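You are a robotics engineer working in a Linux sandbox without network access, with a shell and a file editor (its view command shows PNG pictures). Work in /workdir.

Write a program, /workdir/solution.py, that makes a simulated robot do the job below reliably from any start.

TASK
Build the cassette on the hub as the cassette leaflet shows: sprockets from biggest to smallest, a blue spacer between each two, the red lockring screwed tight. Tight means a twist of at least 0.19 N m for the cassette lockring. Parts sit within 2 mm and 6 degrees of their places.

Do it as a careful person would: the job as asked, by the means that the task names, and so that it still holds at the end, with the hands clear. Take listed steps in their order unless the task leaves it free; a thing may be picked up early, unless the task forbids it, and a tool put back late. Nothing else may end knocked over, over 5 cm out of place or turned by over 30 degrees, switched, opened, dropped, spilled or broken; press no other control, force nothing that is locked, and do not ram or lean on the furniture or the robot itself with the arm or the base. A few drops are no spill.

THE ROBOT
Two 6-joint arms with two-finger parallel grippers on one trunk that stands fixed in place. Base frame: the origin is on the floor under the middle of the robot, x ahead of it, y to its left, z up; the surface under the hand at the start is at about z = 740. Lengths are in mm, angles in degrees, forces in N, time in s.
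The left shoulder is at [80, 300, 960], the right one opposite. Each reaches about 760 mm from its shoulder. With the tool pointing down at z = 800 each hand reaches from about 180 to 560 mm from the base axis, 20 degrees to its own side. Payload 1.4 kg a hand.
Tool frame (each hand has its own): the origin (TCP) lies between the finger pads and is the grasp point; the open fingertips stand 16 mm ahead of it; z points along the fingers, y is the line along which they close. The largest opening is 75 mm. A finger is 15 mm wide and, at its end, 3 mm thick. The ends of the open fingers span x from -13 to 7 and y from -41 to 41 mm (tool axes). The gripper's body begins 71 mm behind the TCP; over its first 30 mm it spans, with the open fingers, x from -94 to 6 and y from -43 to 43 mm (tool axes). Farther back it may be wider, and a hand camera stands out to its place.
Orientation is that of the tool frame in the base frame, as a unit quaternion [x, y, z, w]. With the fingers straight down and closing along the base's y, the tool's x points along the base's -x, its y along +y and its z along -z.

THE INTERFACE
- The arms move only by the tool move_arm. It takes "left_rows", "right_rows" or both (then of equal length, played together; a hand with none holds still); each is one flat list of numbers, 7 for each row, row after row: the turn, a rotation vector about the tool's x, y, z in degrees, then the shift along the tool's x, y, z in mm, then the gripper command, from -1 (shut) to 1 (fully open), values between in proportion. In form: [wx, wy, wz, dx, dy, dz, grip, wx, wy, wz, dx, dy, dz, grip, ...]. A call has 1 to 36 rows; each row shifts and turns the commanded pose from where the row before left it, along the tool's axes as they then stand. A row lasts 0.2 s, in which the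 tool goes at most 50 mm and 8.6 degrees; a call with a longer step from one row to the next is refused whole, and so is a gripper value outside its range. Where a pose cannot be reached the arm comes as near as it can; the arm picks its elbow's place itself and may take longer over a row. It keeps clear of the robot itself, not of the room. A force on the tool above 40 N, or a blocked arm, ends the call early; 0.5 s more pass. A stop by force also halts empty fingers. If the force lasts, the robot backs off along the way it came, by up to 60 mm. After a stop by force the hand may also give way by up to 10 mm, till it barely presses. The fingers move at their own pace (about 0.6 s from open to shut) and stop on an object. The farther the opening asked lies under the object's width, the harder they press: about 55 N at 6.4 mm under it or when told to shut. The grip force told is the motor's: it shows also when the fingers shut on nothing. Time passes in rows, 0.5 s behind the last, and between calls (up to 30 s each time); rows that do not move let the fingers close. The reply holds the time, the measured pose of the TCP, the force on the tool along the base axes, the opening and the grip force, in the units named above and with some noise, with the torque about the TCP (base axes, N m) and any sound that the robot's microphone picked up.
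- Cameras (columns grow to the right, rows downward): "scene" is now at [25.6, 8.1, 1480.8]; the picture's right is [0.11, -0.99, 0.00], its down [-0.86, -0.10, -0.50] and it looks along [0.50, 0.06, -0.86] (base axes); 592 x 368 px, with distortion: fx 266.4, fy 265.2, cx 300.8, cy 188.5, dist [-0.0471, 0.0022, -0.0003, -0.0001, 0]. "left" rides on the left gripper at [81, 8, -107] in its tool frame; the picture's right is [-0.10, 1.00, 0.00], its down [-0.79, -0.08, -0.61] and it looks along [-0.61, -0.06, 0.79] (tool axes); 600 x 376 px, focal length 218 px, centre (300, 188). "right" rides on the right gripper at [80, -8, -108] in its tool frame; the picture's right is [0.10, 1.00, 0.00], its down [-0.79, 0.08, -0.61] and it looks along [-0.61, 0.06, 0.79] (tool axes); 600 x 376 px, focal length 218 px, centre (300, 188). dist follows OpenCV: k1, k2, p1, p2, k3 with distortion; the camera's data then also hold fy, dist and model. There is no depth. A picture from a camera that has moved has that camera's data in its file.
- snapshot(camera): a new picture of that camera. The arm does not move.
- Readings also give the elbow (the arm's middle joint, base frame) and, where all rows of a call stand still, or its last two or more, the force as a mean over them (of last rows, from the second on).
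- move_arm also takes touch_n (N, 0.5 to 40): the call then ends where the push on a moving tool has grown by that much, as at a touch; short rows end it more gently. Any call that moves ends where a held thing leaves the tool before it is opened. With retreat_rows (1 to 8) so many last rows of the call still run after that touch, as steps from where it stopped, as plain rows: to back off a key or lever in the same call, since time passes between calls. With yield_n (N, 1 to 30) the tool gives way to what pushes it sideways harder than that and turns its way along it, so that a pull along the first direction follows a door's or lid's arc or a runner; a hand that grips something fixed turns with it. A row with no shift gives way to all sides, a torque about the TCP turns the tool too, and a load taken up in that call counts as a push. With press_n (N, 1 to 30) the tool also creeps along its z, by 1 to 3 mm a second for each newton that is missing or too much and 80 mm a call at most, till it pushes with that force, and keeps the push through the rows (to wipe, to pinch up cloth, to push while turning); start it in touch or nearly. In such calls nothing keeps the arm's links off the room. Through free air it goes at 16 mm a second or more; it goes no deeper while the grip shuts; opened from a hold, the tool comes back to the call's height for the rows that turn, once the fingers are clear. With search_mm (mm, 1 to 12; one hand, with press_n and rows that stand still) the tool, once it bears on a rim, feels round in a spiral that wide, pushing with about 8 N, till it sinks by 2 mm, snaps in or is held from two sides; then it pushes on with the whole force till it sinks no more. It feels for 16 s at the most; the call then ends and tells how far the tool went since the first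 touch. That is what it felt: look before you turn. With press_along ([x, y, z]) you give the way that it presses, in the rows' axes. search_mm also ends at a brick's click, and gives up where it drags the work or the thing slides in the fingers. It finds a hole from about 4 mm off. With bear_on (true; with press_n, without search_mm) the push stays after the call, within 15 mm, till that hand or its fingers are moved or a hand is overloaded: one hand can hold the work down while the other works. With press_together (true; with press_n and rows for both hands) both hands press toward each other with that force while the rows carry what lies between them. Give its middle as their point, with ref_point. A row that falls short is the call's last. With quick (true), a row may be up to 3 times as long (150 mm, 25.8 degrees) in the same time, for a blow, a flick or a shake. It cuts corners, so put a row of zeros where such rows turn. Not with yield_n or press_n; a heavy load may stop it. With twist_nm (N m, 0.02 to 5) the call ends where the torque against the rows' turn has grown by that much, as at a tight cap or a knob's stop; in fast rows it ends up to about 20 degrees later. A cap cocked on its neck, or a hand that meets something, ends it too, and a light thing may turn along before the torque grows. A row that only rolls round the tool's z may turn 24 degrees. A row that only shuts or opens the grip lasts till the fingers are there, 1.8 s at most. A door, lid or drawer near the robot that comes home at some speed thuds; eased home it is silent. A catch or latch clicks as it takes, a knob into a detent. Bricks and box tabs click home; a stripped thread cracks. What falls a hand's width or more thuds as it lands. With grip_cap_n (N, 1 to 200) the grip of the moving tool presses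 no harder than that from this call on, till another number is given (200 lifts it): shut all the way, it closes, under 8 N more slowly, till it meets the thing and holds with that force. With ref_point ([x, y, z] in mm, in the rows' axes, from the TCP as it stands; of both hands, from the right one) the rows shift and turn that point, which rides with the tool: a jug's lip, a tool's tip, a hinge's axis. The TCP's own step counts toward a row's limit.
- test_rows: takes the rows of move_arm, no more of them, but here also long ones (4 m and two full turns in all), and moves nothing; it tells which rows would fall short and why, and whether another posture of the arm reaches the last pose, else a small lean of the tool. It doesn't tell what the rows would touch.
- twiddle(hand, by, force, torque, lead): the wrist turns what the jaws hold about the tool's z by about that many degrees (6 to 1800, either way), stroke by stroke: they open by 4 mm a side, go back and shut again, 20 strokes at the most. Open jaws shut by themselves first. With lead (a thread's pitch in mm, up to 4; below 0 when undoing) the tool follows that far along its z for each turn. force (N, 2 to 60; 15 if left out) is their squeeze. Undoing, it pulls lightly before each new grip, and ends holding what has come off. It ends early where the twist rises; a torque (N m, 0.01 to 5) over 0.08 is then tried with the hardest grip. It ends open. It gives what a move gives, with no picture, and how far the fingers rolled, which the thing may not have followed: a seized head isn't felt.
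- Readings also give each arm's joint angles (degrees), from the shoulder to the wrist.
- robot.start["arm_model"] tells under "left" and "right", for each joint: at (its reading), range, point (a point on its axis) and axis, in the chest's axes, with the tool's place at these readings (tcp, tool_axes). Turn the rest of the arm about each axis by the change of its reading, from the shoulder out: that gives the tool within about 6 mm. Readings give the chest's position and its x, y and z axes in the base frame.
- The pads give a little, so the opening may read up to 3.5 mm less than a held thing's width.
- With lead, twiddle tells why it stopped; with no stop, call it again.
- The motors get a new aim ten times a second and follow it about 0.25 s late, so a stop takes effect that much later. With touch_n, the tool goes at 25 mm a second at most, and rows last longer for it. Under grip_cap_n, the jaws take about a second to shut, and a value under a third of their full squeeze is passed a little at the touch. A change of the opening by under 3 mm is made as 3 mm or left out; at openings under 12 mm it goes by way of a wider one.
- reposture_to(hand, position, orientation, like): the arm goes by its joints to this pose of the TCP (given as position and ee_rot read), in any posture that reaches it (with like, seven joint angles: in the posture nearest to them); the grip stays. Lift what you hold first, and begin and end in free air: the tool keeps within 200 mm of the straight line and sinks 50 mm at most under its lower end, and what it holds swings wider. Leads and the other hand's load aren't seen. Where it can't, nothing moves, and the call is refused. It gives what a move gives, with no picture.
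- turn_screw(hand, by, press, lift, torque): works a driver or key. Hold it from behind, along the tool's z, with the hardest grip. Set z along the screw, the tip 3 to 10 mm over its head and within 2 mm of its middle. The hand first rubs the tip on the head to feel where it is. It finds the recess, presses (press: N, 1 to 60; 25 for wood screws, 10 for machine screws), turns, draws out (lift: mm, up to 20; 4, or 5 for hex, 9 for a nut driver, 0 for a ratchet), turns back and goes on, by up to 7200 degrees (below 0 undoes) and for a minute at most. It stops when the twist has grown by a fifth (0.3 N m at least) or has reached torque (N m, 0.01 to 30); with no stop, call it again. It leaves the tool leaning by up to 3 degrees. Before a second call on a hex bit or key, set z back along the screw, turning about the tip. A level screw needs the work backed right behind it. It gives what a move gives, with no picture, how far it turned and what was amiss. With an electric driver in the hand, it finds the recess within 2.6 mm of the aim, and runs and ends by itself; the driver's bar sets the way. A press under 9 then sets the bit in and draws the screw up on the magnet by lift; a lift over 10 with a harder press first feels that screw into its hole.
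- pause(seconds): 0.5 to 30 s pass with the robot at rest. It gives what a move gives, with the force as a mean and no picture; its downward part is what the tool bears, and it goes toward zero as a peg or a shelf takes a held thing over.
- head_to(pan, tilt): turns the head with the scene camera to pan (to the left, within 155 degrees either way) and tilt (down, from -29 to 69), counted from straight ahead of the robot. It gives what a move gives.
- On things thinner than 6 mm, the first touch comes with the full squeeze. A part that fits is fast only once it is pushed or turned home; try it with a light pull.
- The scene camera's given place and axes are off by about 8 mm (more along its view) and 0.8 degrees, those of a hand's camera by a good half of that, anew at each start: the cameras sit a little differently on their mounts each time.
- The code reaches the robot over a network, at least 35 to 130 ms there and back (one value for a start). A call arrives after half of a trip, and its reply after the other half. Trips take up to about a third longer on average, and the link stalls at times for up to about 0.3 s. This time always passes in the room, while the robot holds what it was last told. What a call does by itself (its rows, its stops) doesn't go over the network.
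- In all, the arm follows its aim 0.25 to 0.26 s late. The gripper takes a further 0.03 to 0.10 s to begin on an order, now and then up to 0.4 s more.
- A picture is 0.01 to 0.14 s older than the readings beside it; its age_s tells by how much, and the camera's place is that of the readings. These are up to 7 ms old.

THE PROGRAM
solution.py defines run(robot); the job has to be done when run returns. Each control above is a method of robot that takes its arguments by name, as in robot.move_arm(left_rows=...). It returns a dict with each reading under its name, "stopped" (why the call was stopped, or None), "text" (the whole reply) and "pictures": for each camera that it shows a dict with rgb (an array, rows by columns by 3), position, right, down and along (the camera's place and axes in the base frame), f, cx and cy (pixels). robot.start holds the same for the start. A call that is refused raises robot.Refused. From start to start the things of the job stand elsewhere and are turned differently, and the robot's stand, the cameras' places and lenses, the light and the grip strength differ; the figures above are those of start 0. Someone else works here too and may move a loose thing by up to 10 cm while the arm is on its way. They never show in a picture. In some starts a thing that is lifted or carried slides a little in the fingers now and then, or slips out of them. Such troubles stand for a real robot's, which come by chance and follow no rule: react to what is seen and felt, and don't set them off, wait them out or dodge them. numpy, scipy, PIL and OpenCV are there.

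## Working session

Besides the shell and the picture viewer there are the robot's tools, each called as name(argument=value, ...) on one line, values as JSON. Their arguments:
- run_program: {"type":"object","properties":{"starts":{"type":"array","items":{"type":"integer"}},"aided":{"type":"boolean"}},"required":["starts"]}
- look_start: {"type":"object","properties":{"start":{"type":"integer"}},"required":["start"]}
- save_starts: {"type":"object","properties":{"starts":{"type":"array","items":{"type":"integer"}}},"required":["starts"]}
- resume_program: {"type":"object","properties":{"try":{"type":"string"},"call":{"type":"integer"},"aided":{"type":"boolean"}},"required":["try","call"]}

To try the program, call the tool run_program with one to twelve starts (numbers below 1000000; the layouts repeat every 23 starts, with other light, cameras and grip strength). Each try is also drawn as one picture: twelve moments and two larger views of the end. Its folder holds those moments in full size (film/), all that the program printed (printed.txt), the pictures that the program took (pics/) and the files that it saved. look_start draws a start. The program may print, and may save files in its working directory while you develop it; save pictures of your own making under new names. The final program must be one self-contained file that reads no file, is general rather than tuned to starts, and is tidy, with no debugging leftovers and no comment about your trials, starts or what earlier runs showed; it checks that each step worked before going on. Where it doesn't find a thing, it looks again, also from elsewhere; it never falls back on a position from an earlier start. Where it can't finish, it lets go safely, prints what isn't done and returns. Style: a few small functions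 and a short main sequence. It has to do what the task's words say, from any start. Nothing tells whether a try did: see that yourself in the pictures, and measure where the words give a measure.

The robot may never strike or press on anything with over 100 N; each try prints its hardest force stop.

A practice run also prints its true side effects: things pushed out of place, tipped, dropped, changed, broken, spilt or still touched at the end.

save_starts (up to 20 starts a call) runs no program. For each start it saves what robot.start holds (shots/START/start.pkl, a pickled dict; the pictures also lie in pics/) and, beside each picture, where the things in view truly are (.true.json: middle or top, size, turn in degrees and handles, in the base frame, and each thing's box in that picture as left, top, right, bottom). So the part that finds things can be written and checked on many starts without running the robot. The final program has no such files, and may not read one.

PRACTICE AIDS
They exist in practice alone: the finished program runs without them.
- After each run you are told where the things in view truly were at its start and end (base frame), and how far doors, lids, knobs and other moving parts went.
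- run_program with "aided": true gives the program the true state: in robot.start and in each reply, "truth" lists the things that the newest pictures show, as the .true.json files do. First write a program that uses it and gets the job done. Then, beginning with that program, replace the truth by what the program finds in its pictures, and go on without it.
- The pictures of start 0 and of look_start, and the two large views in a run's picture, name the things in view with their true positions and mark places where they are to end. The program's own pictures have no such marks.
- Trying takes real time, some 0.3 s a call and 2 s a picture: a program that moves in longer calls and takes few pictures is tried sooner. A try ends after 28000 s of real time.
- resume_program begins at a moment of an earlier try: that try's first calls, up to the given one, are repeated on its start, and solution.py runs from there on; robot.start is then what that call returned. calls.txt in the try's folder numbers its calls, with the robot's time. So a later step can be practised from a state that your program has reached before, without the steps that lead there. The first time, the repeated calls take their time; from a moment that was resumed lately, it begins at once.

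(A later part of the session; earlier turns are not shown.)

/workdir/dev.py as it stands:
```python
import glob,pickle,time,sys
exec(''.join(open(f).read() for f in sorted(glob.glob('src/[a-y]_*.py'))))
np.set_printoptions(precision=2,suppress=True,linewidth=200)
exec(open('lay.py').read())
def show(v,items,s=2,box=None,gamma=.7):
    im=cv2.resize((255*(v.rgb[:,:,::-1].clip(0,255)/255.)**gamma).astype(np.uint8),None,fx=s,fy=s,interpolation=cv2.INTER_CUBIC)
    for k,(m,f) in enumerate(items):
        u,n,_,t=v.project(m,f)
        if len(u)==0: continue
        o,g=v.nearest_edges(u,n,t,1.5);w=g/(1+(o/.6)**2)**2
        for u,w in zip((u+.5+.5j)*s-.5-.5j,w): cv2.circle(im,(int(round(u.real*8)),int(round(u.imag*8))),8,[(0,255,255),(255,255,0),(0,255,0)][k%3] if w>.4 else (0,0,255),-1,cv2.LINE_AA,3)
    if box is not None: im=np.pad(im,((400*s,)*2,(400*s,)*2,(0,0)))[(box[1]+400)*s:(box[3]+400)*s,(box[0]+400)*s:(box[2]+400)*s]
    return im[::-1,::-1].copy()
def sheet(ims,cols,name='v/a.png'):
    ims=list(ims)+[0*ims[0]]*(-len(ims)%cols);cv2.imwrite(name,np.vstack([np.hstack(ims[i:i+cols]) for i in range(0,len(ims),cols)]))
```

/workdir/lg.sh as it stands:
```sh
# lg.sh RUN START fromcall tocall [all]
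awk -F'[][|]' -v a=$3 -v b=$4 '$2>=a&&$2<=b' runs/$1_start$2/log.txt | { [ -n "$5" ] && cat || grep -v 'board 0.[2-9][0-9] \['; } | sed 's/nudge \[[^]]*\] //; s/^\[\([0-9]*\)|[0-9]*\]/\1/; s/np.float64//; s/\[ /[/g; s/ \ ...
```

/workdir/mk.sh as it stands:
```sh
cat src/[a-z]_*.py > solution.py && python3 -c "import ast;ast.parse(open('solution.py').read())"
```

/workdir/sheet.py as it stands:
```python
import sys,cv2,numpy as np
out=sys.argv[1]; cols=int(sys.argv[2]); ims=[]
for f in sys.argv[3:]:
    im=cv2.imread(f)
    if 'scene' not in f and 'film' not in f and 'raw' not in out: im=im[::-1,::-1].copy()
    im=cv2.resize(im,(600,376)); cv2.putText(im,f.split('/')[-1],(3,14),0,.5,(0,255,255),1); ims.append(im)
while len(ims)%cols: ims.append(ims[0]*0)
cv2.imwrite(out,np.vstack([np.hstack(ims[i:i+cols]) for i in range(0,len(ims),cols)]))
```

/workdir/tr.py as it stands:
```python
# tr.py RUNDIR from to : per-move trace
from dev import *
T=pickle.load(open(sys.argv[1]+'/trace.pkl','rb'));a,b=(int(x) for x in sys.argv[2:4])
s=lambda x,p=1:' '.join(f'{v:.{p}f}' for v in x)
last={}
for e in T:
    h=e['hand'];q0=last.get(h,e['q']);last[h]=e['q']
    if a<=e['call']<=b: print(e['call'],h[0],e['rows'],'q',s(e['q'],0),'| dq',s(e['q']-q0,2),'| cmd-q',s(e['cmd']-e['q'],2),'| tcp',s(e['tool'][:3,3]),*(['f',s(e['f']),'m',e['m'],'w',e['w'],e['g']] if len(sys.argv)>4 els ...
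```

```bash
cd /workdir
sh lg.sh 032 78 14 32 | cut -c1-200; sh lg.sh 032 16 14 28| cut -c1-200;  sh lg.sh 032 69 92 116| cut -c1-200; python3 tr.py runs/032_start78 20 29 f | cut -d'|' -f1,4
```

```text
14 travel l rise 0 21
14 plan left [-32. -3.] depth 13.2 [-16.9 52.1 110. -58.7 -8.4 106.9] cost -7
16 part 0.60 at [-0.4 0.2 810.5] tilt [-57.3 -0.1] phase -3.1
17 settle l 1 [0.3 -1. 0.3] lag [-0.1 -0.1 0. 0.5 0.5 -0.5]
18 part 0.58 at [-0.2 0.1 810.3] tilt [-57.3 -0.] phase -3.2
21 settle l 3 [0.2 1.2 -0.1] lag [-0.1 -0.1 -0.1 0.5 0.4 -0.2]
22 part 0.54 at [-0.2 0.1 810.] tilt [-57.3 -0.] phase -3.7
23 grip (0, 22) -> 46.4 21.2 q [-17. 52. 110. -59. -8. 106.]
24 lifted [-0.9 0.2 30.5] 46.1
25 part 0.60 at [-0.7 0.9 839.4] tilt [-57.3 0.1] phase 3.6 inhand [-1.6 -36. 8.8] [-0.5 0.1 0.7]
25 == carry 28-tooth sprocket
25 travel l rise 80 27
27 part 0.59 at [-93.8 -109.2 919.9] tilt [-0.5 -0.9] phase 0.4 inhand [-1.5 -36. 8.8] [-0.5 0. 0.7]
27 == pinch 28-tooth sprocket
27 plan right [14.6 56.2 83.1 -49.3 70.8 88.5]
27 travel r rise 0 22
28 !! move_arm ['stopped in row 11 (left hand): the held thing left the tool; the commanded pose is now the measured one']
28 TROUBLE 28-tooth sprocket [('fit_part', 1328), ('pinch', 1041), ('travel', 797), ('follow', 535), ('send', 523)] Trouble("the right arm's move ended early (s
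28 == regroup 28-tooth sprocket
28 == carry 28-tooth sprocket
28 travel l rise 0 3
30 part 0.17 FAIL at [-93.5 -115.2 922.6] tilt [-1.3 0.4] phase -0.1 inhand [-1.5 -35.9 8.8] [-0.5 0. 0.7]
30 part 0.23 FAIL at [-93.5 -115.2 922.6] tilt [-1.3 0.4] phase -0.1 inhand [-1.5 -35.9 8.8] [-0.5 0. 0.7]
30 part 0.27 FAIL at [-93.5 -115.2 922.6] tilt [-1.3 0.4] phase -0.1 inhand [-1.5 -35.9 8.8] [-0.5 0. 0.7]
30 TROUBLE 28-tooth sprocket [('fit_part', 1326), ('_carry', 1461), ('carry', 1067), ('see_part', 964)] Trouble('it is not where it should be')
30 == regroup 28-tooth sprocket
32 grip (14.0,) -> 14.0 0.1 q [-26. 32. 66. 51. 1. -5.]
14 travel l rise 0 22
14 plan left [-32. -3.] depth 13.2 [-11. 48.4 118.6 -64.5 -15.6 109.8] cost -0
16 part 0.62 at [-0.2 0.4 810.3] tilt [-57.3 -0.] phase -2.0
17 settle l 1 [-0.2 0.2 0.9] lag [-0.1 -0.2 0.1 -0.3 1. 0.4]
18 part 0.62 at [-0.3 0.1 809.9] tilt [-57.3 0.] phase -1.5
20 settle l 2 [0.3 -0.5 -0.9] lag [-0.1 -0.1 0.1 -0. 0.9 0.4]
21 pic21 l board 0.13 FAIL [0. 0. 0.] hub 0.00 FAIL [0.2 0.6 1.9]
21 part 0.55 at [-0.2 -0.1 809.9] tilt [-57.3 -0.1] phase -1.2
22 grip (0, 22) -> 46.5 14.7 q [-11. 48. 118. -64. -16. 110.]
23 lifted [0.2 -0.5 31.8] 46.0
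24 pic24 l board 0.16 FAIL [0. 0. 0.] hub 0.00 FAIL [0.2 0.6 1.9]
24 part 0.59 at [0.6 0.4 842.] tilt [-57.3 0.3] phase 2.5 inhand [-2.2 -36.3 7.6] [0.4 -0.3 0.9]
24 == carry 28-tooth sprocket
24 travel l rise 80 26
25 !! move_arm ['stopped in row 26 (left hand): the held thing left the tool; the commanded pose is now the measured one']
25 TROUBLE 28-tooth sprocket [('fit_part', 1326), ('_carry', 1461), ('carry', 1066), ('travel', 797), ('follow', 535), ('send', 523)] Trouble("the left arm's mo
25 == regroup 28-tooth sprocket
25 == carry 28-tooth sprocket
25 travel l rise 0 3
27 part 0.17 FAIL at [-92.3 -113. 924.7] tilt [-1.2 0.1] phase 0.2 inhand [-2.2 -36.3 7.6] [0.4 -0.3 0.9]
27 part 0.21 FAIL at [-92.3 -113. 924.7] tilt [-1.2 0.1] phase 0.2 inhand [-2.2 -36.3 7.6] [0.4 -0.3 0.9]
27 part 0.23 FAIL at [-92.3 -113. 924.7] tilt [-1.2 0.1] phase 0.2 inhand [-2.2 -36.3 7.6] [0.4 -0.3 0.9]
27 TROUBLE 28-tooth sprocket [('fit_part', 1326), ('_carry', 1461), ('carry', 1067), ('see_part', 964)] Trouble('it is not where it should be')
27 == regroup 28-tooth sprocket
93 part 0.55 at [-0.1 247.5 804.8] tilt [-57.3 -0.] phase -5.2
94 settle l 1 [0.9 -1.4 -1.5] lag [-0.1 -0.1 -0.2 0.6 -0.6 -0.2]
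95 part 0.55 at [-0.1 247.5 804.6] tilt [-57.3 -0.1] phase -5.3
98 settle l 3 [-0.1 0.7 0.3] lag [-0.1 -0.1 -0.2 0.6 -0.5 -0.1]
99 part 0.49 at [-0. 247.5 804.5] tilt [-57.3 -0.] phase -6.8
99 part 0.49 at [-0.1 247.2 804.6] tilt [-57.3 0.] phase -6.7
99 part 0.49 at [-0.1 247.1 804.6] tilt [-57.3 0.] phase -6.7
100 grip (0, 22) -> 40.0 20.3 q [7. 41. 131. -65. 30. -114.]
101 lifted [-0.5 -0.3 34.2] 39.8
102 part 0.54 at [-0.7 246.7 837.1] tilt [-57.3 -0.5] phase -2.3 inhand [-0.2 32.5 8.5] [-0.8 0.1 -1.2]
102 == carry 25-tooth sprocket
102 travel l rise 0 33
103 !! move_arm ['stopped in row 29 (left hand): the held thing left the tool; the commanded pose is now the measured one']
103 TROUBLE 25-tooth sprocket [('fit_part', 1326), ('_carry', 1461), ('carry', 1066), ('travel', 797), ('follow', 535), ('send', 523)] Trouble("the left arm's m
103 == regroup 25-tooth sprocket
103 == carry 25-tooth sprocket
103 travel l rise 20 17
105 part 0.06 FAIL at [-93.9 -117.3 924.8] tilt [-0.9 0.7] phase 0.2 inhand [-0.2 32.5 8.5] [-0.8 0.1 -1.2]
105 part 0.68 at [-94.1 -115.2 920.2] tilt [0.1 -16.6] phase 2.8 inhand [3.8 30.5 10.9] [8.1 13.8 -7.6]
105 == pinch 25-tooth sprocket
105 plan right [14.1 53.3 93.6 -54.8 70. 90.6]
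105 travel r rise 0 23
110 settle r 3 [-0.8 0.1 -1.8] lag [-0.1 -0. 0. 0.3 0.4 0.1]
112 settle r 1 [0. -0.9 0.1] lag [-0.1 -0. 0. 0.2 0.4 0.4]
114 grip (0,) -> 0.0 41.6 q [14. 53. 94. -54. 70. 90.]
114 TROUBLE 25-tooth sprocket [('fit_part', 1328), ('pinch', 1048)] Trouble('the fingers missed its rim')
114 == regroup 25-tooth sprocket
116 grip (14.0,) -> 14.0 0.1 q [14. 53. 94. -54. 70. 90.]
20 l 1 q -17 52 110 -58 -8 106 | tcp -3.8 -6.5 848.1 f -1.2 0.1 2.9 m [-0.04, 0.0, -0.02] w 61.0 0.0
21 l 1 q -17 52 110 -58 -8 106 | tcp -3.3 -4.2 847.0 f 0.7 -0.4 1.3 m [-0.04, -0.07, 0.01] w 61.0 0.1
23 l 2 q -17 52 110 -59 -8 106 | tcp -4.0 -5.1 846.3 f -1.0 -0.2 2.2 m [-0.02, 0.18, -0.06] w 46.4 21.2
24 l 9 q -17 45 112 -54 -8 106 | tcp -4.8 -4.9 876.7 f 1.5 -0.8 -7.1 m [-0.01, -0.11, 0.01] w 46.1 19.8
26 l 27 q -26 32 66 51 1 -5 | tcp -84.8 -76.2 925.5 f 0.5 0.8 0.8 m [0.1, 0.04, -0.04] w 46.1 20.1
28 r 22 q -15 -8 129 14 35 34 | tcp -219.9 -419.4 929.5 f -0.1 -0.2 0.3 m [0.01, 0.0, 0.03] w 23.8 0.1
29 l 3 q -26 32 66 49 0 -5 | tcp -84.0 -80.2 926.9 f 4.2 -1.4 -0.1 m [0.05, 0.01, -0.02] w 0.0 18.9
```

```bash
cd /workdir && cat dr.py; python3 dr.py 029 032 | awk '{print}' | cut -c1-170 | grep ' 28 \| 25 ' | head -60
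```

```text
import sys,glob,re,pickle,numpy as np
np.set_printoptions(precision=1,suppress=True)
for r in sys.argv[1:]:
  for d in sorted(glob.glob(f'runs/{r}_start*')):
    try: L=open(d+'/log.txt').read().split('\n');T=pickle.load(open(d+'/trace.pkl','rb'))
    except Exception as e: continue
    part=plan=grip=''
    for l in L:
        if '==' in l: part=l.split('== ')[1][:34]
        if ' plan' in l: plan=l.split('plan')[1][:36]
        if 'grip (0' in l or ('grip' in l and '(0,' in l): grip=l[:12]+l.split('->')[1][:11]
        if 'held thing left' in l and '!!' in l and grip:
            c=int(l[1:l.index('|')]);g=int(grip[1:grip.index('|')])
            E=[e for e in T if g<=e['call']<=c]
            print(d[5:],l[:10],part,'|',plan,'|',grip,'w',[e['w'] for e in E],'d',(E[-1]['tool']-E[0]['tool'])[:3,3])
```

```bash
cd /workdir && sh lg.sh 032 71 380 412 | cut -c1-200;  sh lg.sh 032 71 433 456 | cut -c1-200; python3 tr.py runs/032_start71 385 409 f | cut -d'|' -f1,4
```

```text
380 part 0.53 ONHUB [0. 0.5 869.6] tilt [0.1 0.8] phase -19.7
380 SEATED 0.18 0.8
380 == add_part 17-tooth sprocket
380 travel r rise 100 34
380 plan right [-37.8 -6.] depth 13.1 [13.1 56.6 110.1 -53.6 -55.8 109.7] cost 17
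382 part 0.52 at [-0.4 -336.3 788.2] tilt [-57.3 0.] phase -0.5
383 settle r 1 [0.5 -1.3 -0.2] lag [-0. 0. -0.1 -1.1 -0.1 -0.8]
384 part 0.55 at [-0.1 -336.5 788.2] tilt [-57.3 -0.1] phase -2.7
387 settle r 3 [-0.6 -0.4 -0.] lag [-0. 0. -0.1 -1.3 -0.4 -1.]
388 part 0.43 at [-0.1 -336.6 788.1] tilt [-57.3 -0.1] phase -3.7
388 part 0.43 at [-0.1 -336.6 788.1] tilt [-57.3 -0.2] phase -3.7
388 part 0.43 at [-0.1 -336.6 788.1] tilt [-57.3 -0.2] phase -4.0
389 settle r 1 [-0. 0.1 0.5] lag [-0. 0. -0.1 -1.4 -0.4 -1.]
390 grip (0, 22) -> 26.4 0.4 q [13. 57. 110. -54. -56. 109.]
391 lifted [0.6 -0.9 34.] 24.0
392 part 0.39 at [0.6 -336.5 822.3] tilt [-57.3 0.] phase -4.3 inhand [-1.1 -25. 8.9] [-0.3 -0.1 -0.3]
392 part 0.39 at [0.6 -336.6 822.3] tilt [-57.3 0.] phase -4.2 inhand [-1.1 -24.9 8.9] [-0.3 -0.1 -0.3]
392 part 0.39 at [0.6 -336.5 822.3] tilt [-57.3 0.] phase -4.3 inhand [-1. -25. 8.8] [-0.3 -0.1 -0.3]
392 == carry 17-tooth sprocket
392 travel r rise 80 35
395 part 0.47 at [-96.6 -114.7 919.6] tilt [2.1 -2.2] phase 1.3 inhand [-0.4 -24.9 9.3] [-1.6 -2.9 0.4]
395 part 0.48 at [-96.5 -114.9 919.6] tilt [2.2 -2.2] phase 1.5 inhand [-0.3 -24.9 9.1] [-1.8 -3. 0.4]
395 part 0.74 ONHUB [27.4 2. 937.3] tilt [-0.3 7.] phase -1.1 inhand [-14.2 -25. -2.6] [-1.5 6.7 0.6]
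395 == pinch 17-tooth sprocket
395 plan left [-19.7 52.3 86. -49.5 -64.4 -92.9]
395 travel l rise 0 22
398 settle l 1 [0.2 -0.9 -0.5] lag [0.1 -0.1 -0. -0. -0.4 -0.8]
403 settle l 4 [0.4 2.3 -1.6] lag [0.1 -0.1 0. 0.4 -1.4 -0.9]
405 grip (0,) -> 0.0 44.6 q [-20. 52. 86. -49. -65. -93.]
405 TROUBLE 17-tooth sprocket [('fit_part', 1328), ('pinch', 1048)] Trouble('the fingers missed its rim')
405 == regroup 17-tooth sprocket
407 grip (14.0,) -> 14.0 0.1 q [-20. 53. 86. -49. -65. -93.]
409 == carry 17-tooth sprocket
409 TROUBLE 17-tooth sprocket [('fit_part', 1326), ('_carry', 1461), ('carry', 1066), ('travel', 796)] Trouble('the right hand has no free way')
409 == regroup 17-tooth sprocket
412 grip (37.6,) -> 37.6 0.2 q [21. 34. 64. 71. 37. -75.]
433 FOUND 0.72 [13.5 -98. 753.1] [0.1 0.1]
433 travel l rise 0 24
434 travel r rise 0 23
434 plan right [-30. 0.] depth -1.1 [19.1 73.1 24.7 58. 10.2 -16.] cost 121
436 part 0.71 at [10.7 -102.4 755.5] tilt [-0.7 0.3] phase -5.0
439 settle r 3 [-1. 0.5 2.] lag [-0. 0. -0.1 -2. -0.3 -1.]
440 part 0.73 at [11.3 -100.8 754.5] tilt [-0.3 0.3] phase -4.9
444 settle r 4 [2.3 1.6 1.9] lag [-0. 0.1 -0.1 -2. -0.3 -1.]
445 part 0.74 at [11.1 -101.2 754.6] tilt [-0.5 0.3] phase -5.0
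449 settle r 4 [0.3 1. 3.2] lag [-0. 0.1 -0.1 -1.5 -0.4 -0.9]
450 pressed [-0. 0.6 0.1 3.6 1.3 0.7]
451 grip (0, 22) -> 21.6 1.0 q [19. 70. 31. 55. 10. -16.]
452 lifted [-0.8 -0.6 30.9] 0.0
453 part 0.14 FAIL at [9.5 -102.4 785.1] tilt [-0.6 0.3] phase -5.5 inhand [-0. 25.4 18.7] [0. 0. 0.]
453 part 0.16 FAIL at [9.5 -102.4 785.1] tilt [-0.6 0.3] phase -5.5 inhand [-0. 25.4 18.7] [0. 0. 0.]
453 part 0.19 FAIL at [9.5 -102.4 785.1] tilt [-0.6 0.3] phase -5.5 inhand [-0. 25.4 18.7] [0. 0. 0.]
453 TROUBLE 17-tooth sprocket [('fit_part', 1324), ('take', 992), ('see_part', 964)] Trouble('it is not where it should be')
453 == regroup 17-tooth sprocket
455 grip (14.0,) -> 14.0 0.0 q [19. 67. 30. 58. 11. -16.]
385 r 3 q 13 57 110 -54 -56 109 | tcp -2.8 -334.9 816.3 f -3.0 1.5 2.2 m [0.04, -0.11, -0.06] w 38.4 0.1
386 r 1 q 13 57 110 -53 -56 109 | tcp -3.0 -333.6 813.4 f 1.2 2.1 -2.8 m [0.01, -0.05, -0.08] w 38.4 0.0
387 r 1 q 13 57 110 -54 -56 109 | tcp -3.6 -334.6 814.6 f 3.0 1.6 -4.2 m [0.0, 0.03, -0.09] w 38.4 0.1
389 r 1 q 13 57 110 -54 -56 109 | tcp -2.9 -334.4 815.0 f -2.5 0.5 -1.3 m [0.0, -0.07, -0.09] w 38.4 0.1
390 r 2 q 13 57 110 -54 -56 109 | tcp -3.2 -333.3 815.3 f 2.7 -0.3 -5.5 m [0.04, -0.07, 0.04] w 26.4 0.4
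391 r 9 q 13 49 113 -49 -56 109 | tcp -2.6 -334.2 849.2 f 1.3 0.2 -4.5 m [-0.01, 0.0, 0.07] w 24.0 16.8
394 r 35 q 21 34 62 73 37 -75 | tcp -119.8 -127.8 924.3 f 6.4 0.4 2.1 m [-0.03, 0.1, 0.04] w 23.6 17.6
396 l 22 q -15 50 91 -53 -69 -93 | tcp -115.2 -28.4 933.3 f -4.4 1.5 2.5 m [0.01, -0.01, 0.08] w 24.0 0.1
398 l 3 q -18 51 88 -50 -67 -92 | tcp -112.4 -50.1 932.9 f -4.6 1.9 0.2 m [-0.03, -0.03, -0.04] w 24.0 0.0
400 l 3 q -19 53 86 -50 -65 -93 | tcp -108.3 -64.3 932.1 f -5.6 3.6 3.1 m [0.04, -0.07, -0.08] w 24.0 0.1
401 l 1 q -19 52 86 -50 -65 -93 | tcp -107.4 -64.8 933.9 f 0.8 1.5 -1.7 m [0.04, -0.06, -0.05] w 24.0 0.0
402 l 1 q -19 52 86 -49 -65 -93 | tcp -108.0 -65.7 932.8 f -0.8 3.7 0.7 m [0.0, 0.0, -0.01] w 24.0 0.1
403 l 1 q -19 53 86 -49 -65 -93 | tcp -108.0 -66.5 931.8 f -1.4 3.2 -0.3 m [0.04, 0.0, -0.01] w 24.0 0.1
405 l 2 q -20 52 86 -49 -65 -93 | tcp -108.6 -66.1 929.9 f -1.7 1.6 -0.3 m [0.0, 0.01, -0.06] w 0.0 44.6
406 l 1 q -20 53 86 -49 -65 -93 | tcp -109.4 -68.5 930.0 f -1.1 1.8 -0.2 m [0.04, 0.03, -0.07] w 0.0 44.2
407 l 2 q -20 53 86 -49 -65 -93 | tcp -109.8 -69.1 929.9 f -1.9 1.1 -0.4 m [-0.02, -0.03, -0.01] w 14.0 0.1
408 l 5 q -16 50 91 -50 -68 -92 | tcp -117.4 -34.7 928.8 f 5.9 -2.6 -4.1 m [-0.01, 0.08, 0.09] w 14.0 0.1
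409 l 2 q -16 48 91 -49 -68 -93 | tcp -117.6 -37.1 943.7 f 5.0 -0.7 -3.3 m [-0.06, -0.05, -0.02] w 14.0 0.0
```

```bash
cd /workdir && sh lg.sh 032 75 660 756 | grep -v 'turn\|settle\|grip' | cut -c1-200; sh lg.sh 032 75 740 756 | grep turn; grep -H -B1 'DONE' runs/032_start*/log.txt | grep part | sed 's/nudge \[[^]]*\] //'
```

```text
674 part 0.56 ONHUB [0.6 0.3 895.] tilt [-0.1 -0.7] phase -19.9
689 part 0.54 ONHUB [0.4 0.1 894.7] tilt [-0.2 -0.7] phase -19.9
704 part 0.53 ONHUB [0.3 0.2 894.5] tilt [-0.3 -1.] phase -19.9
717 part 0.55 ONHUB [0.4 0.2 894.2] tilt [-0.4 -1.1] phase -19.9
729 part 0.55 ONHUB [0.1 0.1 893.9] tilt [-0. -1.1] phase -19.9
741 part 0.51 ONHUB [0.1 0.1 893.6] tilt [-0.1 -0.8] phase -19.9
741 part 0.52 ONHUB [0.8 0.5 893.] tilt [-0.2 -0.9] phase -19.9
754 part 0.49 ONHUB [-0.1 0.1 893.3] tilt [0.3 -0.8] phase -19.8
754 part 0.52 ONHUB [-0.8 0.9 894.4] tilt [0.9 -0.9] phase -19.8
754 TROUBLE lockring [('fit_part', 1330), ('screw_tight', 1204)] Trouble('it is tight before it is down')
754 == regroup lockring
756 travel l rise 0 22
744 turn 48 [-1.3 0.1 -0.] [-0.33, 0.0, 0.15] [0.6, -1.4, 0.0] 40.3
745 turn 24 [-1.5 0.9 -0.2] [-0.34, 0.11, 0.16] [3.5, -3.1, 1.7] 40.3
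746 turn 0 [-1.5 1.6 -0.3] [-0.18, 0.06, 0.46] [-6.6, 4.8, -2.9] 40.3
747 turn -4 [-0.8 2.3 -0.5] [-0.16, -0.02, 0.42] [-4.4, 2.6, 0.1] 40.3
748 turn -8 [-1.5 1.3 -0.5] [-0.25, -0.14, 0.44] [-10.0, 9.4, -0.2] 40.3
749 turn -12 [-1.1 1.1 -0.2] [0.06, 0.0, 0.85] [2.8, -4.3, 2.7] 40.5
750 turn -16 [-2. 1.7 -0.6] [-0.09, -0.03, 0.87] [-9.4, 7.8, 0.2] 41.1
runs/032_start11/log.txt-[740|1205] part 0.53 ONHUB [ 0.1 0.2 893.3] tilt [ 0.4 -1. ] phase -19.8
runs/032_start12/log.txt-[808|1398] part 0.57 ONHUB [ 0. -0.1 893.4] tilt [ 0.5 -0.9] phase -19.8
runs/032_start15/log.txt-[752|1122] part 0.61 ONHUB [ -0. 0.3 893.3] tilt [ 0.4 -1.3] phase -0.0
runs/032_start16/log.txt-[817|1290] part 0.55 ONHUB [ -0. -0.1 893.3] tilt [ 0.6 -1.1] phase 19.9
runs/032_start69/log.txt-[931|1518] part 0.54 ONHUB [ 0.2 0.2 893.2] tilt [ 0.4 -0.9] phase -0.0
runs/032_start70/log.txt-[774|1180] part 0.55 ONHUB [ 0.1 0. 893.4] tilt [ 1. -0.] phase 0.5
runs/032_start71/log.txt-[892|1411] part 0.53 ONHUB [ 1.4 -0.3 892.1] tilt [-0.4 0.8] phase -0.4
runs/032_start72/log.txt-[740|1124] part 0.59 ONHUB [ -0.1 0.4 893.2] tilt [ 0.4 -1.1] phase -19.5
runs/032_start82/log.txt-[738|1148] part 0.54 ONHUB [ 0.2 -0.3 892.9] tilt [ 0.4 -1.1] phase 20.0
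```

```bash
cd /workdir && cat ov.py; python3 sheet.py v/a.png 2 runs/032_start71/p0392.png runs/032_start71/p0395.png runs/032_start71/p0397.png runs/032_start71/p0404.png
```

```text
# ov.py RUNDIR SCALE HALF n n n ... : overlays; HALF=0 whole picture, else crop round the last fitted thing
from dev import *
d=sys.argv[1];s=int(sys.argv[2]);half=int(sys.argv[3]);I=pickle.load(open(d+'/fits.pkl','rb'));ims=[]
for a in sys.argv[4:]:
    n=int(a.rstrip('r'));v=View(dict(rgb=cv2.imread(f'{d}/p{n:04d}.png')[:,:,::-1],f=217.6,cx=300,cy=188));it=[(np.float64(i[1]),i[3]) for i in I if i[0]==n and len(i[1])];box=None
    if half: c=v.pixel(place(it[-1][1],it[-1][0][:,:3].mean(0)));x,y=int(np.clip(c.real,0,600)),int(np.clip(c.imag,0,376));box=(x-half,y-half*3//4,x+half,y+half*3//4)
    im=show(v,[] if a[-1]=='r' else it,s,box);cv2.putText(im,a,(4,16),0,.6,(255,255,255),2);ims.append(im)
sheet(ims,max(1,min(len(ims),1400//ims[0].shape[1])))
```

View /workdir/v/a.png

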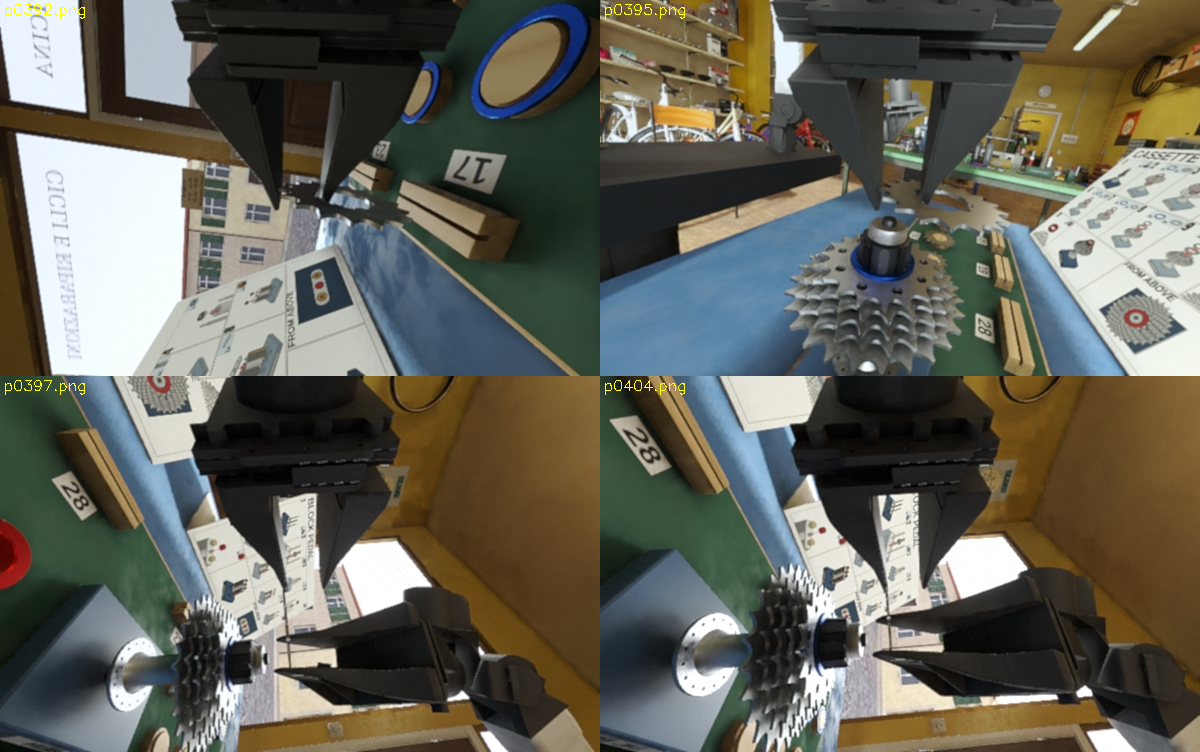

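```bash
cd /workdir && sh lg.sh 032 69 705 727 | cut -c1-200;  sh lg.sh 032 69 744 812 | grep -v 'travel\|settle' | cut -c1-200; sh lg.sh 032 69 797 803 all | grep pic
```

```text
707 settle l 4 [0.1 -0.2 0.2] lag [-0.2 -0.2 0.1 -3.8 -0.2 -1.1]
708 spiral
709 part 0.43 ONHUB [-0.7 -0.2 888.] tilt [-1.5 0.9] phase 0.1 inhand [3.3 -0.3 15.4] [-0. -2.5 0.1]
709 part 0.42 ONHUB [-1.2 0.1 888.5] tilt [-1.7 0.9] phase 0.1 inhand [3.7 -0.2 14.8] [-0.1 -2.7 0.1]
709 part 0.42 ONHUB [-1.4 0.3 888.7] tilt [-1.7 0.9] phase 0.1 inhand [3.9 -0.2 14.5] [-0.2 -2.7 0.1]
710 part 0.42 ONHUB [-1. -0.1 888.3] tilt [-1.7 0.9] phase 0.2 inhand [3.4 -0.2 15.2] [-0.1 -2.7 0.1]
710 part 0.42 ONHUB [-1.3 0.1 888.7] tilt [-1.8 0.8] phase 0.1 inhand [3.7 -0.2 14.7] [-0.2 -2.6 0.1]
710 part 0.42 ONHUB [-1.4 0.2 888.8] tilt [-1.8 0.8] phase 0.1 inhand [3.8 -0.2 14.6] [-0.2 -2.7 0.1]
713 settle l 3 [0.3 0.6 -0.] lag [-0.2 -0.2 0.1 -4.3 -0.1 -0.9]
714 part 0.46 ONHUB [-0.6 0.5 891.2] tilt [0. -0.] phase 0.0 inhand [3.3 -0.2 15.4] [0. -2.8 0.1]
714 part 0.46 ONHUB [-0.3 0.3 890.8] tilt [0. 0.] phase 0.0 inhand [3. -0.2 15.9] [0.1 -2.9 0.1]
714 part 0.47 ONHUB [-0.2 0.2 890.6] tilt [0. 0.] phase 0.0 inhand [2.9 -0.3 16.] [0.1 -2.9 0.1]
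715 spiral
716 part 0.43 ONHUB [0.5 -0.2 887.8] tilt [-0.3 0.] phase 0.1 inhand [3.2 -0.2 15.5] [-0.1 -2.8 0.]
716 part 0.43 ONHUB [0.7 -0.3 887.6] tilt [-0.3 -0.1] phase 0.1 inhand [3.1 -0.2 15.7] [-0.2 -2.7 0.]
716 part 0.44 ONHUB [0.7 -0.3 887.5] tilt [-0.3 -0.1] phase 0.1 inhand [3.1 -0.2 15.7] [-0.2 -2.8 0.]
717 part 0.46 ONHUB [0.3 -0.1 888.1] tilt [-0.2 0.1] phase 0.1 inhand [3.3 -0.2 15.4] [-0. -2.8 0.]
717 part 0.45 ONHUB [0.1 0. 888.3] tilt [-0.2 0.1] phase 0.1 inhand [3.5 -0.2 15.] [-0. -2.8 0.]
717 part 0.45 ONHUB [0.1 0. 888.3] tilt [-0.3 0.1] phase 0.1 inhand [3.5 -0.2 15.1] [-0. -2.8 0.]
719 settle l 2 [-0.2 -0.1 -0.5] lag [-0.2 -0.2 0.1 -4.4 -0.2 -0.8]
720 part 0.46 ONHUB [-0.9 -0.1 891.7] tilt [-0.1 0.2] phase 0.0 inhand [3.3 -0.3 15.3] [0. -3. 0.]
720 part 0.46 ONHUB [-0.9 -0.1 891.7] tilt [-0.1 0.1] phase 0.0 inhand [3.3 -0.3 15.3] [-0. -3. 0.]
720 part 0.46 ONHUB [-0.8 -0.1 891.6] tilt [-0.1 0.1] phase 0.0 inhand [3.2 -0.3 15.3] [-0. -3.1 0.]
721 spiral
722 part 0.44 ONHUB [0.8 -0.1 888.1] tilt [-0.1 -0.3] phase 0.2 inhand [3.3 -0.2 15.4] [-0.1 -3. 0.]
722 part 0.44 ONHUB [0.8 -0.1 888.] tilt [-0. -0.3] phase 0.2 inhand [3.2 -0.2 15.5] [-0.1 -3. 0.]
722 part 0.45 ONHUB [0.9 -0.2 888.] tilt [-0.1 -0.3] phase 0.2 inhand [3.2 -0.2 15.6] [-0.1 -3. 0.]
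724 grip (69.2,) -> 69.2 0.0 q [-37. 41. 50. 73. 2. -12.]
726 part 0.60 ONHUB [1.7 -1.8 888.6] tilt [3.7 -5.] phase 0.3
726 TROUBLE 13-tooth sprocket [('fit_part', 1329), ('put_on', 1133)] Trouble('it has not gone onto the hub')
726 == regroup 13-tooth sprocket
744 sighting 0.68 [-124. -114.6 888.3] [3.6 -4.5]
747 FOUND 0.49 [-123.7 -117. 888.1] [2.5 -5.4]
749 sighting 0.52 [-123.5 -116.5 887.2] [4. -6.4]
751 FOUND 0.54 [-123.8 -117.3 887.9] [3.3 -5.7]
752 plan left [-20. 0.] depth 1.5 [-38.1 39.2 54.3 68.7 -1.9 9.1] cost -6
754 part 0.62 ONHUB [2.3 -2.2 887.8] tilt [3.5 -4.7] phase -12.0
756 part 0.59 ONHUB [2.2 -2.2 887.6] tilt [3.6 -4.7] phase -12.0
761 part 0.61 ONHUB [2.3 -2.4 887.8] tilt [3.7 -5.] phase -12.0
762 grip (0, 100) -> 57.2 54.9 q [-37. 38. 56. 68. -3. 9.]
763 lifted [1.8 -1.2 37.8] 57.2
764 part 0.67 ONHUB [4.1 -4. 927.] tilt [3.6 -4.5] phase -11.8 inhand [2.3 -0. 15.4] [0.1 0.4 -0.5]
764 == carry 13-tooth sprocket
766 part 0.63 ONHUB [0.3 0.2 919.5] tilt [0.3 -0.2] phase -0.4 inhand [2.2 -0.1 15.5] [0.2 0.2 -0.4]
766 == put_on 13-tooth sprocket
768 part 0.63 ONHUB [0.3 0.2 919.4] tilt [0.3 -0.2] phase -0.5 inhand [2.2 -0.1 15.5] [0.3 0.2 -0.4]
771 part 0.64 ONHUB [-0.6 1. 901.] tilt [0.1 -0.3] phase 0.2 inhand [2.3 -0.1 15.4] [0.3 0.2 -0.4]
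775 part 0.66 ONHUB [0.6 -0.2 893.9] tilt [-0.3 0.2] phase 0.0 inhand [2.2 -0.1 15.4] [0.3 0.2 -0.4]
778 spiral
779 part 0.57 ONHUB [0.3 -0.5 885.2] tilt [-0.1 0.1] phase 0.2 inhand [2.2 -0.1 15.3] [0.4 0.1 -0.4]
779 force 54.9 attempts 1
781 grip (69.2,) -> 69.2 0.0 q [-38. 31. 69. 56. 1. -3.]
783 part 0.62 ONHUB [0.5 -0.5 885.7] tilt [-0. 0.] phase 0.0
783 SEATED 0.72 0.0
783 == add_part lockring
783 plan left [-35. 0.] depth 3.5 [-22.7 25.2 117.7 -2.2 -2.3 3.] cost -9
785 part 0.50 at [-114. 2.3 760.7] tilt [-0.6 0.4] phase 10.0
785 part 0.50 at [-113.5 1.9 760.3] tilt [-0.8 0.4] phase 10.0
785 part 0.50 at [-112.8 1.4 759.7] tilt [-1. 0.5] phase 10.0
787 part 0.55 at [-114. 2.1 760.9] tilt [-0.3 0.2] phase 10.0
790 part 0.48 at [-113.7 1.2 760.9] tilt [-0.3 0.3] phase 10.0
790 part 0.52 at [-111.8 -0.3 760.1] tilt [-0.8 0.4] phase 10.0
795 grip (0, 100) -> 41.4 55.0 q [-23. 26. 118. -4. -2. 3.]
796 lifted [-1.4 0.8 29.9] 41.4
797 part 0.50 at [-113.5 2.9 789.6] tilt [-0.1 0.7] phase 9.7 inhand [2.3 -0.4 12.3] [0.8 -0.2 -0.1]
797 part 0.50 at [-113.5 3. 789.7] tilt [-0.1 0.8] phase 9.7 inhand [2.4 -0.4 12.2] [0.7 -0.2 -0.2]
797 part 0.48 at [-113.7 3. 789.8] tilt [-0.2 0.8] phase 9.7 inhand [2.4 -0.4 12.1] [0.7 -0.3 -0.1]
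797 == carry lockring
799 part 0.44 ONHUB [-1.6 2.2 920.3] tilt [0.5 -0.2] phase 0.2 inhand [2.9 -0.6 11.] [1.2 -0.1 -0.2]
799 part 0.47 ONHUB [-2.8 3.2 920.9] tilt [0.8 -0.5] phase 0.2 inhand [3.8 -0.6 9.6] [1.1 0.3 -0.2]
799 part 0.49 ONHUB [-3.2 3.6 921.1] tilt [0.9 -0.6] phase 0.3 inhand [4.2 -0.6 9.1] [1. 0.5 -0.2]
799 == put_on lockring
802 TROUBLE lockring [('fit_part', 1329), ('put_on', 1121), ('see_hub', 972)] Trouble('the hub is not to be seen')
802 == regroup lockring
802 == carry lockring
804 part 0.49 ONHUB [-0.3 0.7 920.2] tilt [0.2 -0.4] phase 0.1 inhand [3.2 -0.6 10.6] [1.1 0.3 -0.1]
804 part 0.50 ONHUB [-0.8 1.2 920.5] tilt [0.2 -0.6] phase 0.2 inhand [3.6 -0.5 10.] [0.9 0.4 -0.2]
804 part 0.49 ONHUB [-1. 1.3 920.5] tilt [0.3 -0.5] phase 0.2 inhand [3.7 -0.5 9.9] [1. 0.4 -0.2]
804 == put_on lockring
806 part 0.50 ONHUB [-0.5 0.9 920.3] tilt [0.3 -0.6] phase 0.2 inhand [3.3 -0.6 10.4] [1. 0.4 -0.1]
806 part 0.50 ONHUB [-0.8 1.2 920.5] tilt [0.3 -0.6] phase 0.3 inhand [3.6 -0.5 10.] [0.9 0.5 -0.1]
806 part 0.50 ONHUB [-1. 1.4 920.5] tilt [0.4 -0.7] phase 0.3 inhand [3.7 -0.5 9.8] [0.9 0.5 -0.2]
811 part 0.50 ONHUB [-3.5 0.2 905.3] tilt [-5.8 4.6] phase 0.1 inhand [3.5 -0.5 10.1] [0.8 0.7 0.1]
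811 part 0.51 ONHUB [-3.9 0.5 905.4] tilt [-5.8 4.4] phase 0.0 inhand [3.8 -0.6 9.7] [0.8 0.8 0.2]
811 part 0.50 ONHUB [-4. 0.5 905.4] tilt [-5.7 4.4] phase 0.1 inhand [3.8 -0.6 9.7] [0.8 0.8 0.1]
797 pic797 l board 0.54 [-0.2 0.6 -0.8] hub 0.46 [0.5 0.6 1.1]
799 pic799 l board 0.58 [0.1 0.2 -0.] hub 0.29 [0.2 0.1 0.9]
800 pic800 l board 0.58 [0.6 -0. 0.4] hub 0.29 [0.1 -0.1 1.]
801 pic801 l board 0.58 [0.1 -0. 0.] hub 0.30 [0.1 -0.2 1.1]
802 pic802 l board 0.58 [0. -0. -0.] hub 0.30 [0.1 -0.3 1.1]
```

```bash
cd /workdir && awk '/add_part 13/{on=1} on' runs/032_start69/log.txt | grep ' part ' | head -14 | cut -c1-200; for s in 11 12 70 71 72 75 82; do awk '/add_part 13/{on=1} on' runs/032_start$s/log.txt | grep ' part ' | head -1 | cut -c1-200; done; ls runs/032_start69 | grep -v 'png\|state'; grep -o 'thirteen[^;]*' runs/032_start69/*.txt | head -3
```

```text
[671|1135] part 0.11 FAIL nudge [ 0.4 0.3 0.8 -0.4 -0.3 -0.2] at [-113.7 85.2 763. ] tilt [-0. 0.] phase 11.0
[671|1135] part 0.15 FAIL nudge [ 2. 1.5 -1.3 -0.5 -1.2 -1.5] at [-113.7 85.2 763. ] tilt [-0. 0.] phase 11.0
[671|1135] part 0.50 nudge [ -6.7 -17.3 -15.8 -11.6 4.9 -0. ] at [-125.3 89.8 762.9] tilt [-16.1 8.6] phase -4.2
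[673|1139] part 0.53 nudge [ 0.2 -1. -0.1 0.2 -0. -0. ] at [-125.2 89.8 762.9] tilt [-17. 8.7] phase -4.3
[678|1142] part 0.55 nudge [ 0.1 -0. 0.1 -0. -0.6 -0.1] at [-125.4 89.3 762.9] tilt [-17.1 8.6] phase -4.1
[683|1148] part 0.40 nudge [-0.3 0.1 -0.2 0.6 -0.6 -0.5] at [-123.5 89. 795.9] tilt [-17.2 8.9] phase -4.4 inhand [ 2.8 -0.4 16.1] [0.3 0. 0.1]
[683|1148] part 0.41 nudge [-0.2 0.1 -0.2 0.6 -0.6 -0.5] at [-123.5 89. 795.9] tilt [-17.2 8.8] phase -4.4 inhand [ 2.8 -0.3 16.1] [ 0.3 -0. 0.1]
[683|1148] part 0.41 nudge [-0.2 0.1 -0.2 0.8 -0.7 -0.7] at [-123.2 88.8 795.7] tilt [-17.2 8.8] phase -4.4 inhand [ 2.7 -0.4 16.4] [0.3 0.1 0.1]
[685|1156] part 0.47 nudge [ 0.1 -0.1 0.1 0.1 -0. -0.2] ONHUB [ 2.3 0.5 921.7] tilt [-0.5 0.3] phase -0.6 inhand [ 2.7 -0.3 16.3] [ 0.2 -0. 0.1]
[685|1156] part 0.46 nudge [ 0.2 -0.1 0.1 0.2 -0. -0.2] ONHUB [ 2.4 0.5 921.6] tilt [-0.6 0.2] phase -0.6 inhand [ 2.7 -0.3 16.4] [ 0.1 -0. 0.1]
[685|1156] part 0.47 nudge [ 0.2 -0.2 0.2 -0. 0.1 0. ] ONHUB [ 2.2 0.6 921.8] tilt [-0.6 0.2] phase -0.5 inhand [ 2.9 -0.3 16.1] [ 0. -0.1 0.1]
[687|1156] part 0.47 nudge [-0. -0.1 0. 0. 0. -0. ] ONHUB [ 2.3 0.6 920.9] tilt [-0.6 0.2] phase -0.8 inhand [ 2.7 -0.3 16.3] [ 0.1 -0.2 0.1]
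[687|1156] part 0.47 nudge [ 0. -0.1 0. -0. 0. 0.1] ONHUB [ 2.3 0.6 920.9] tilt [-0.6 0.2] phase -0.8 inhand [ 2.8 -0.3 16.2] [ 0.1 -0.2 0.1]
[687|1156] part 0.48 nudge [ 0.1 -0.2 0.1 -0.1 0.1 0.1] ONHUB [ 2.2 0.7 921. ] tilt [-0.6 0.2] phase -0.7 inhand [ 2.8 -0.3 16.2] [ 0. -0.2 0.1]
[573|968] part 0.67 nudge [ 0. 0.1 0. -0.3 -1.8 0.3] at [-113.9 83.4 763.1] tilt [ 0.1 -0. ] phase 11.0
[647|1185] part 0.67 nudge [ 0. 0. -0. -0.4 -1.4 0.2] at [-113.9 83.8 763.1] tilt [ 0. -0.] phase 11.0
[596|933] part 0.68 nudge [-0. 0. -0.1 -0.5 -1.2 0.3] at [-114. 83.9 763.1] tilt [0. 0.] phase 10.9
[724|1180] part 0.66 nudge [ 0. 0. -0.1 -0.5 -1.7 0.3] at [-114. 83.4 763.2] tilt [ 0. -0.] phase 10.9
[574|905] part 0.67 nudge [ 0.1 -0. 0.1 -0.2 -1.6 -0.1] at [-114. 83.6 763. ] tilt [-0. -0.1] phase 11.1
[578|910] part 0.66 nudge [ 0. 0.1 -0. -0.3 -1.3 0. ] at [-114. 83.9 763. ] tilt [ 0.1 -0. ] phase 11.0
[585|933] part 0.65 nudge [-0.1 0. -0.1 -0.4 -1.3 0. ] at [-114. 83.9 763. ] tilt [0. 0.1] phase 10.9
calls.txt
film
fits.pkl
log.txt
pics
printed.txt
solution.py
trace.pkl
```

```bash
cd /workdir && cat plan.py ed.py lay.py res.py
```

```text
from dev import *
import dev,os;dev.log=lambda *a:None
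def fake(s):
    r=type('R',(),{})();r.start=pickle.load(open(f'shots/{s}/start.pkl','rb'));x,y,a=LAY[s]
    b=Bench(r)
    for arm in b.arms.values(): arm.shoulder=inv(shift(x,y,0)@turn(Z*a))@arm.shoulder
    for arm in b.arms.values(): arm.note(chain(arm.hand,[SIDE[arm.hand]*20,0,90,70,0,0])[-1])
    return b
if __name__=='__main__':
  out=[]
  def fo(self,path,**k):
      d=abs(np.diff([self.joints,*path],axis=0)).max();self.note(chain(self.hand,in_range(path[-1]))[-1]);self.opening=self.asked or (1.6 if self.opening==24 or self.opening<2 else b.part.width)
      if d>14: out.append('JUMP%d'%d)
  Arm.follow=fo;Bench.see=Bench.look=lambda *a:True
  def lg(*a):
      if 'travel' in a[0] and a[3]>60: out.append(f'{a[1]}{a[3]}')
      if 'plan' in a[0] and len(a)>3: q=a[4];out.append(a[1][0].upper()+'t%.0fl%.0f'%tuple(abs(a[2]))+'k%.0f'%np.minimum((q-LIMITS[:,0])*(1,1,.4,1,1,1),LIMITS[:,1]-q).min())
  dev.log=lg
  for s in map(int,sys.argv[1:]):
    b=fake(s);t=time.time();out=[]
    while b.waiting:
        p=b.waiting[0];b.expect(p,p.frame,np.ones(6))
        if p.wide or os.environ.get('ALL'):
          out.append('| '+(str(p.teeth) if p.teeth else p.name[0]))
          try:
            take(b);carry(b)
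            if p.wide: pinch(b);b.watch(b.holder.other,b.hub(SPLINE_TOP)[:3,3])
          except Trouble as e: out.append(f'!!{e}')
        b.expect(p,b.hub(b.stack_top()+1),SLIP);b.stack_up()
    print(s,' '.join(out),round(time.time()-t),flush=True)
def P(f): return f if '.' in f else f'src/{f}.py'
def sub(f,*pairs):
    f=P(f);s=open(f).read()
    for a,b in zip(pairs[::2],pairs[1::2]):
        assert a in s,a
        s=s.replace(a,b)
    open(f,'w').write(s)
def cut(f,a,b,new):
    f=P(f);s=open(f).read();i=s.index(a);j=s.index(b,i+1) if b else len(s);open(f,'w').write(s[:i]+new+s[j:])
import json,numpy as np
LAY=[]
for s in range(17):
    T={}
    for c in ['scene','left','right']:
        for t in json.load(open(f'shots/{s}/pics/000_{c}.true.json'))['things']: T[(t['name'],tuple(t['centre']))]=t
    S=np.array([k[1][:2] for k,t in T.items() if t['tilt']==90]); u=np.linalg.svd(S-S.mean(0))[2][0]; y=u*np.sign(u[1]); x=np.array([y[1],-y[0]])
    a=np.array([k[1][:2] for k in T if 'twenty-eight' in k[0]][0]); LAY.append((a[0],a[1],np.degrees(np.arctan2(x[1],x[0]))))
# res.py RUNDIR CALL 'expr using b' [extra.py] : build solution.py for resume_program
import sys,zlib,base64,os,glob,pickle,re
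d,c=sys.argv[1],int(sys.argv[2]);n=max(k for k in(int(re.findall(r'state(\d+)',f)[0]) for f in glob.glob(d+'/state*.pkl')) if k<=c)
T={e['hand']:(e['cmd'].tolist(),e['q'].tolist(),e['w']) for e in pickle.load(open(d+'/trace.pkl','rb')) if n<e['call']<=c}
os.system('sh mk.sh');s=base64.b64encode(zlib.compress(open(f'{d}/state{n}.pkl','rb').read()))
open('solution.py','a').write(f'\n_STATE={s!r}\n_CALL={c}\n_SYNC={T}\n_RESUME=lambda b:{sys.argv[3]}\n'+''.join(open(f).read() for f in sys.argv[4:]))
```

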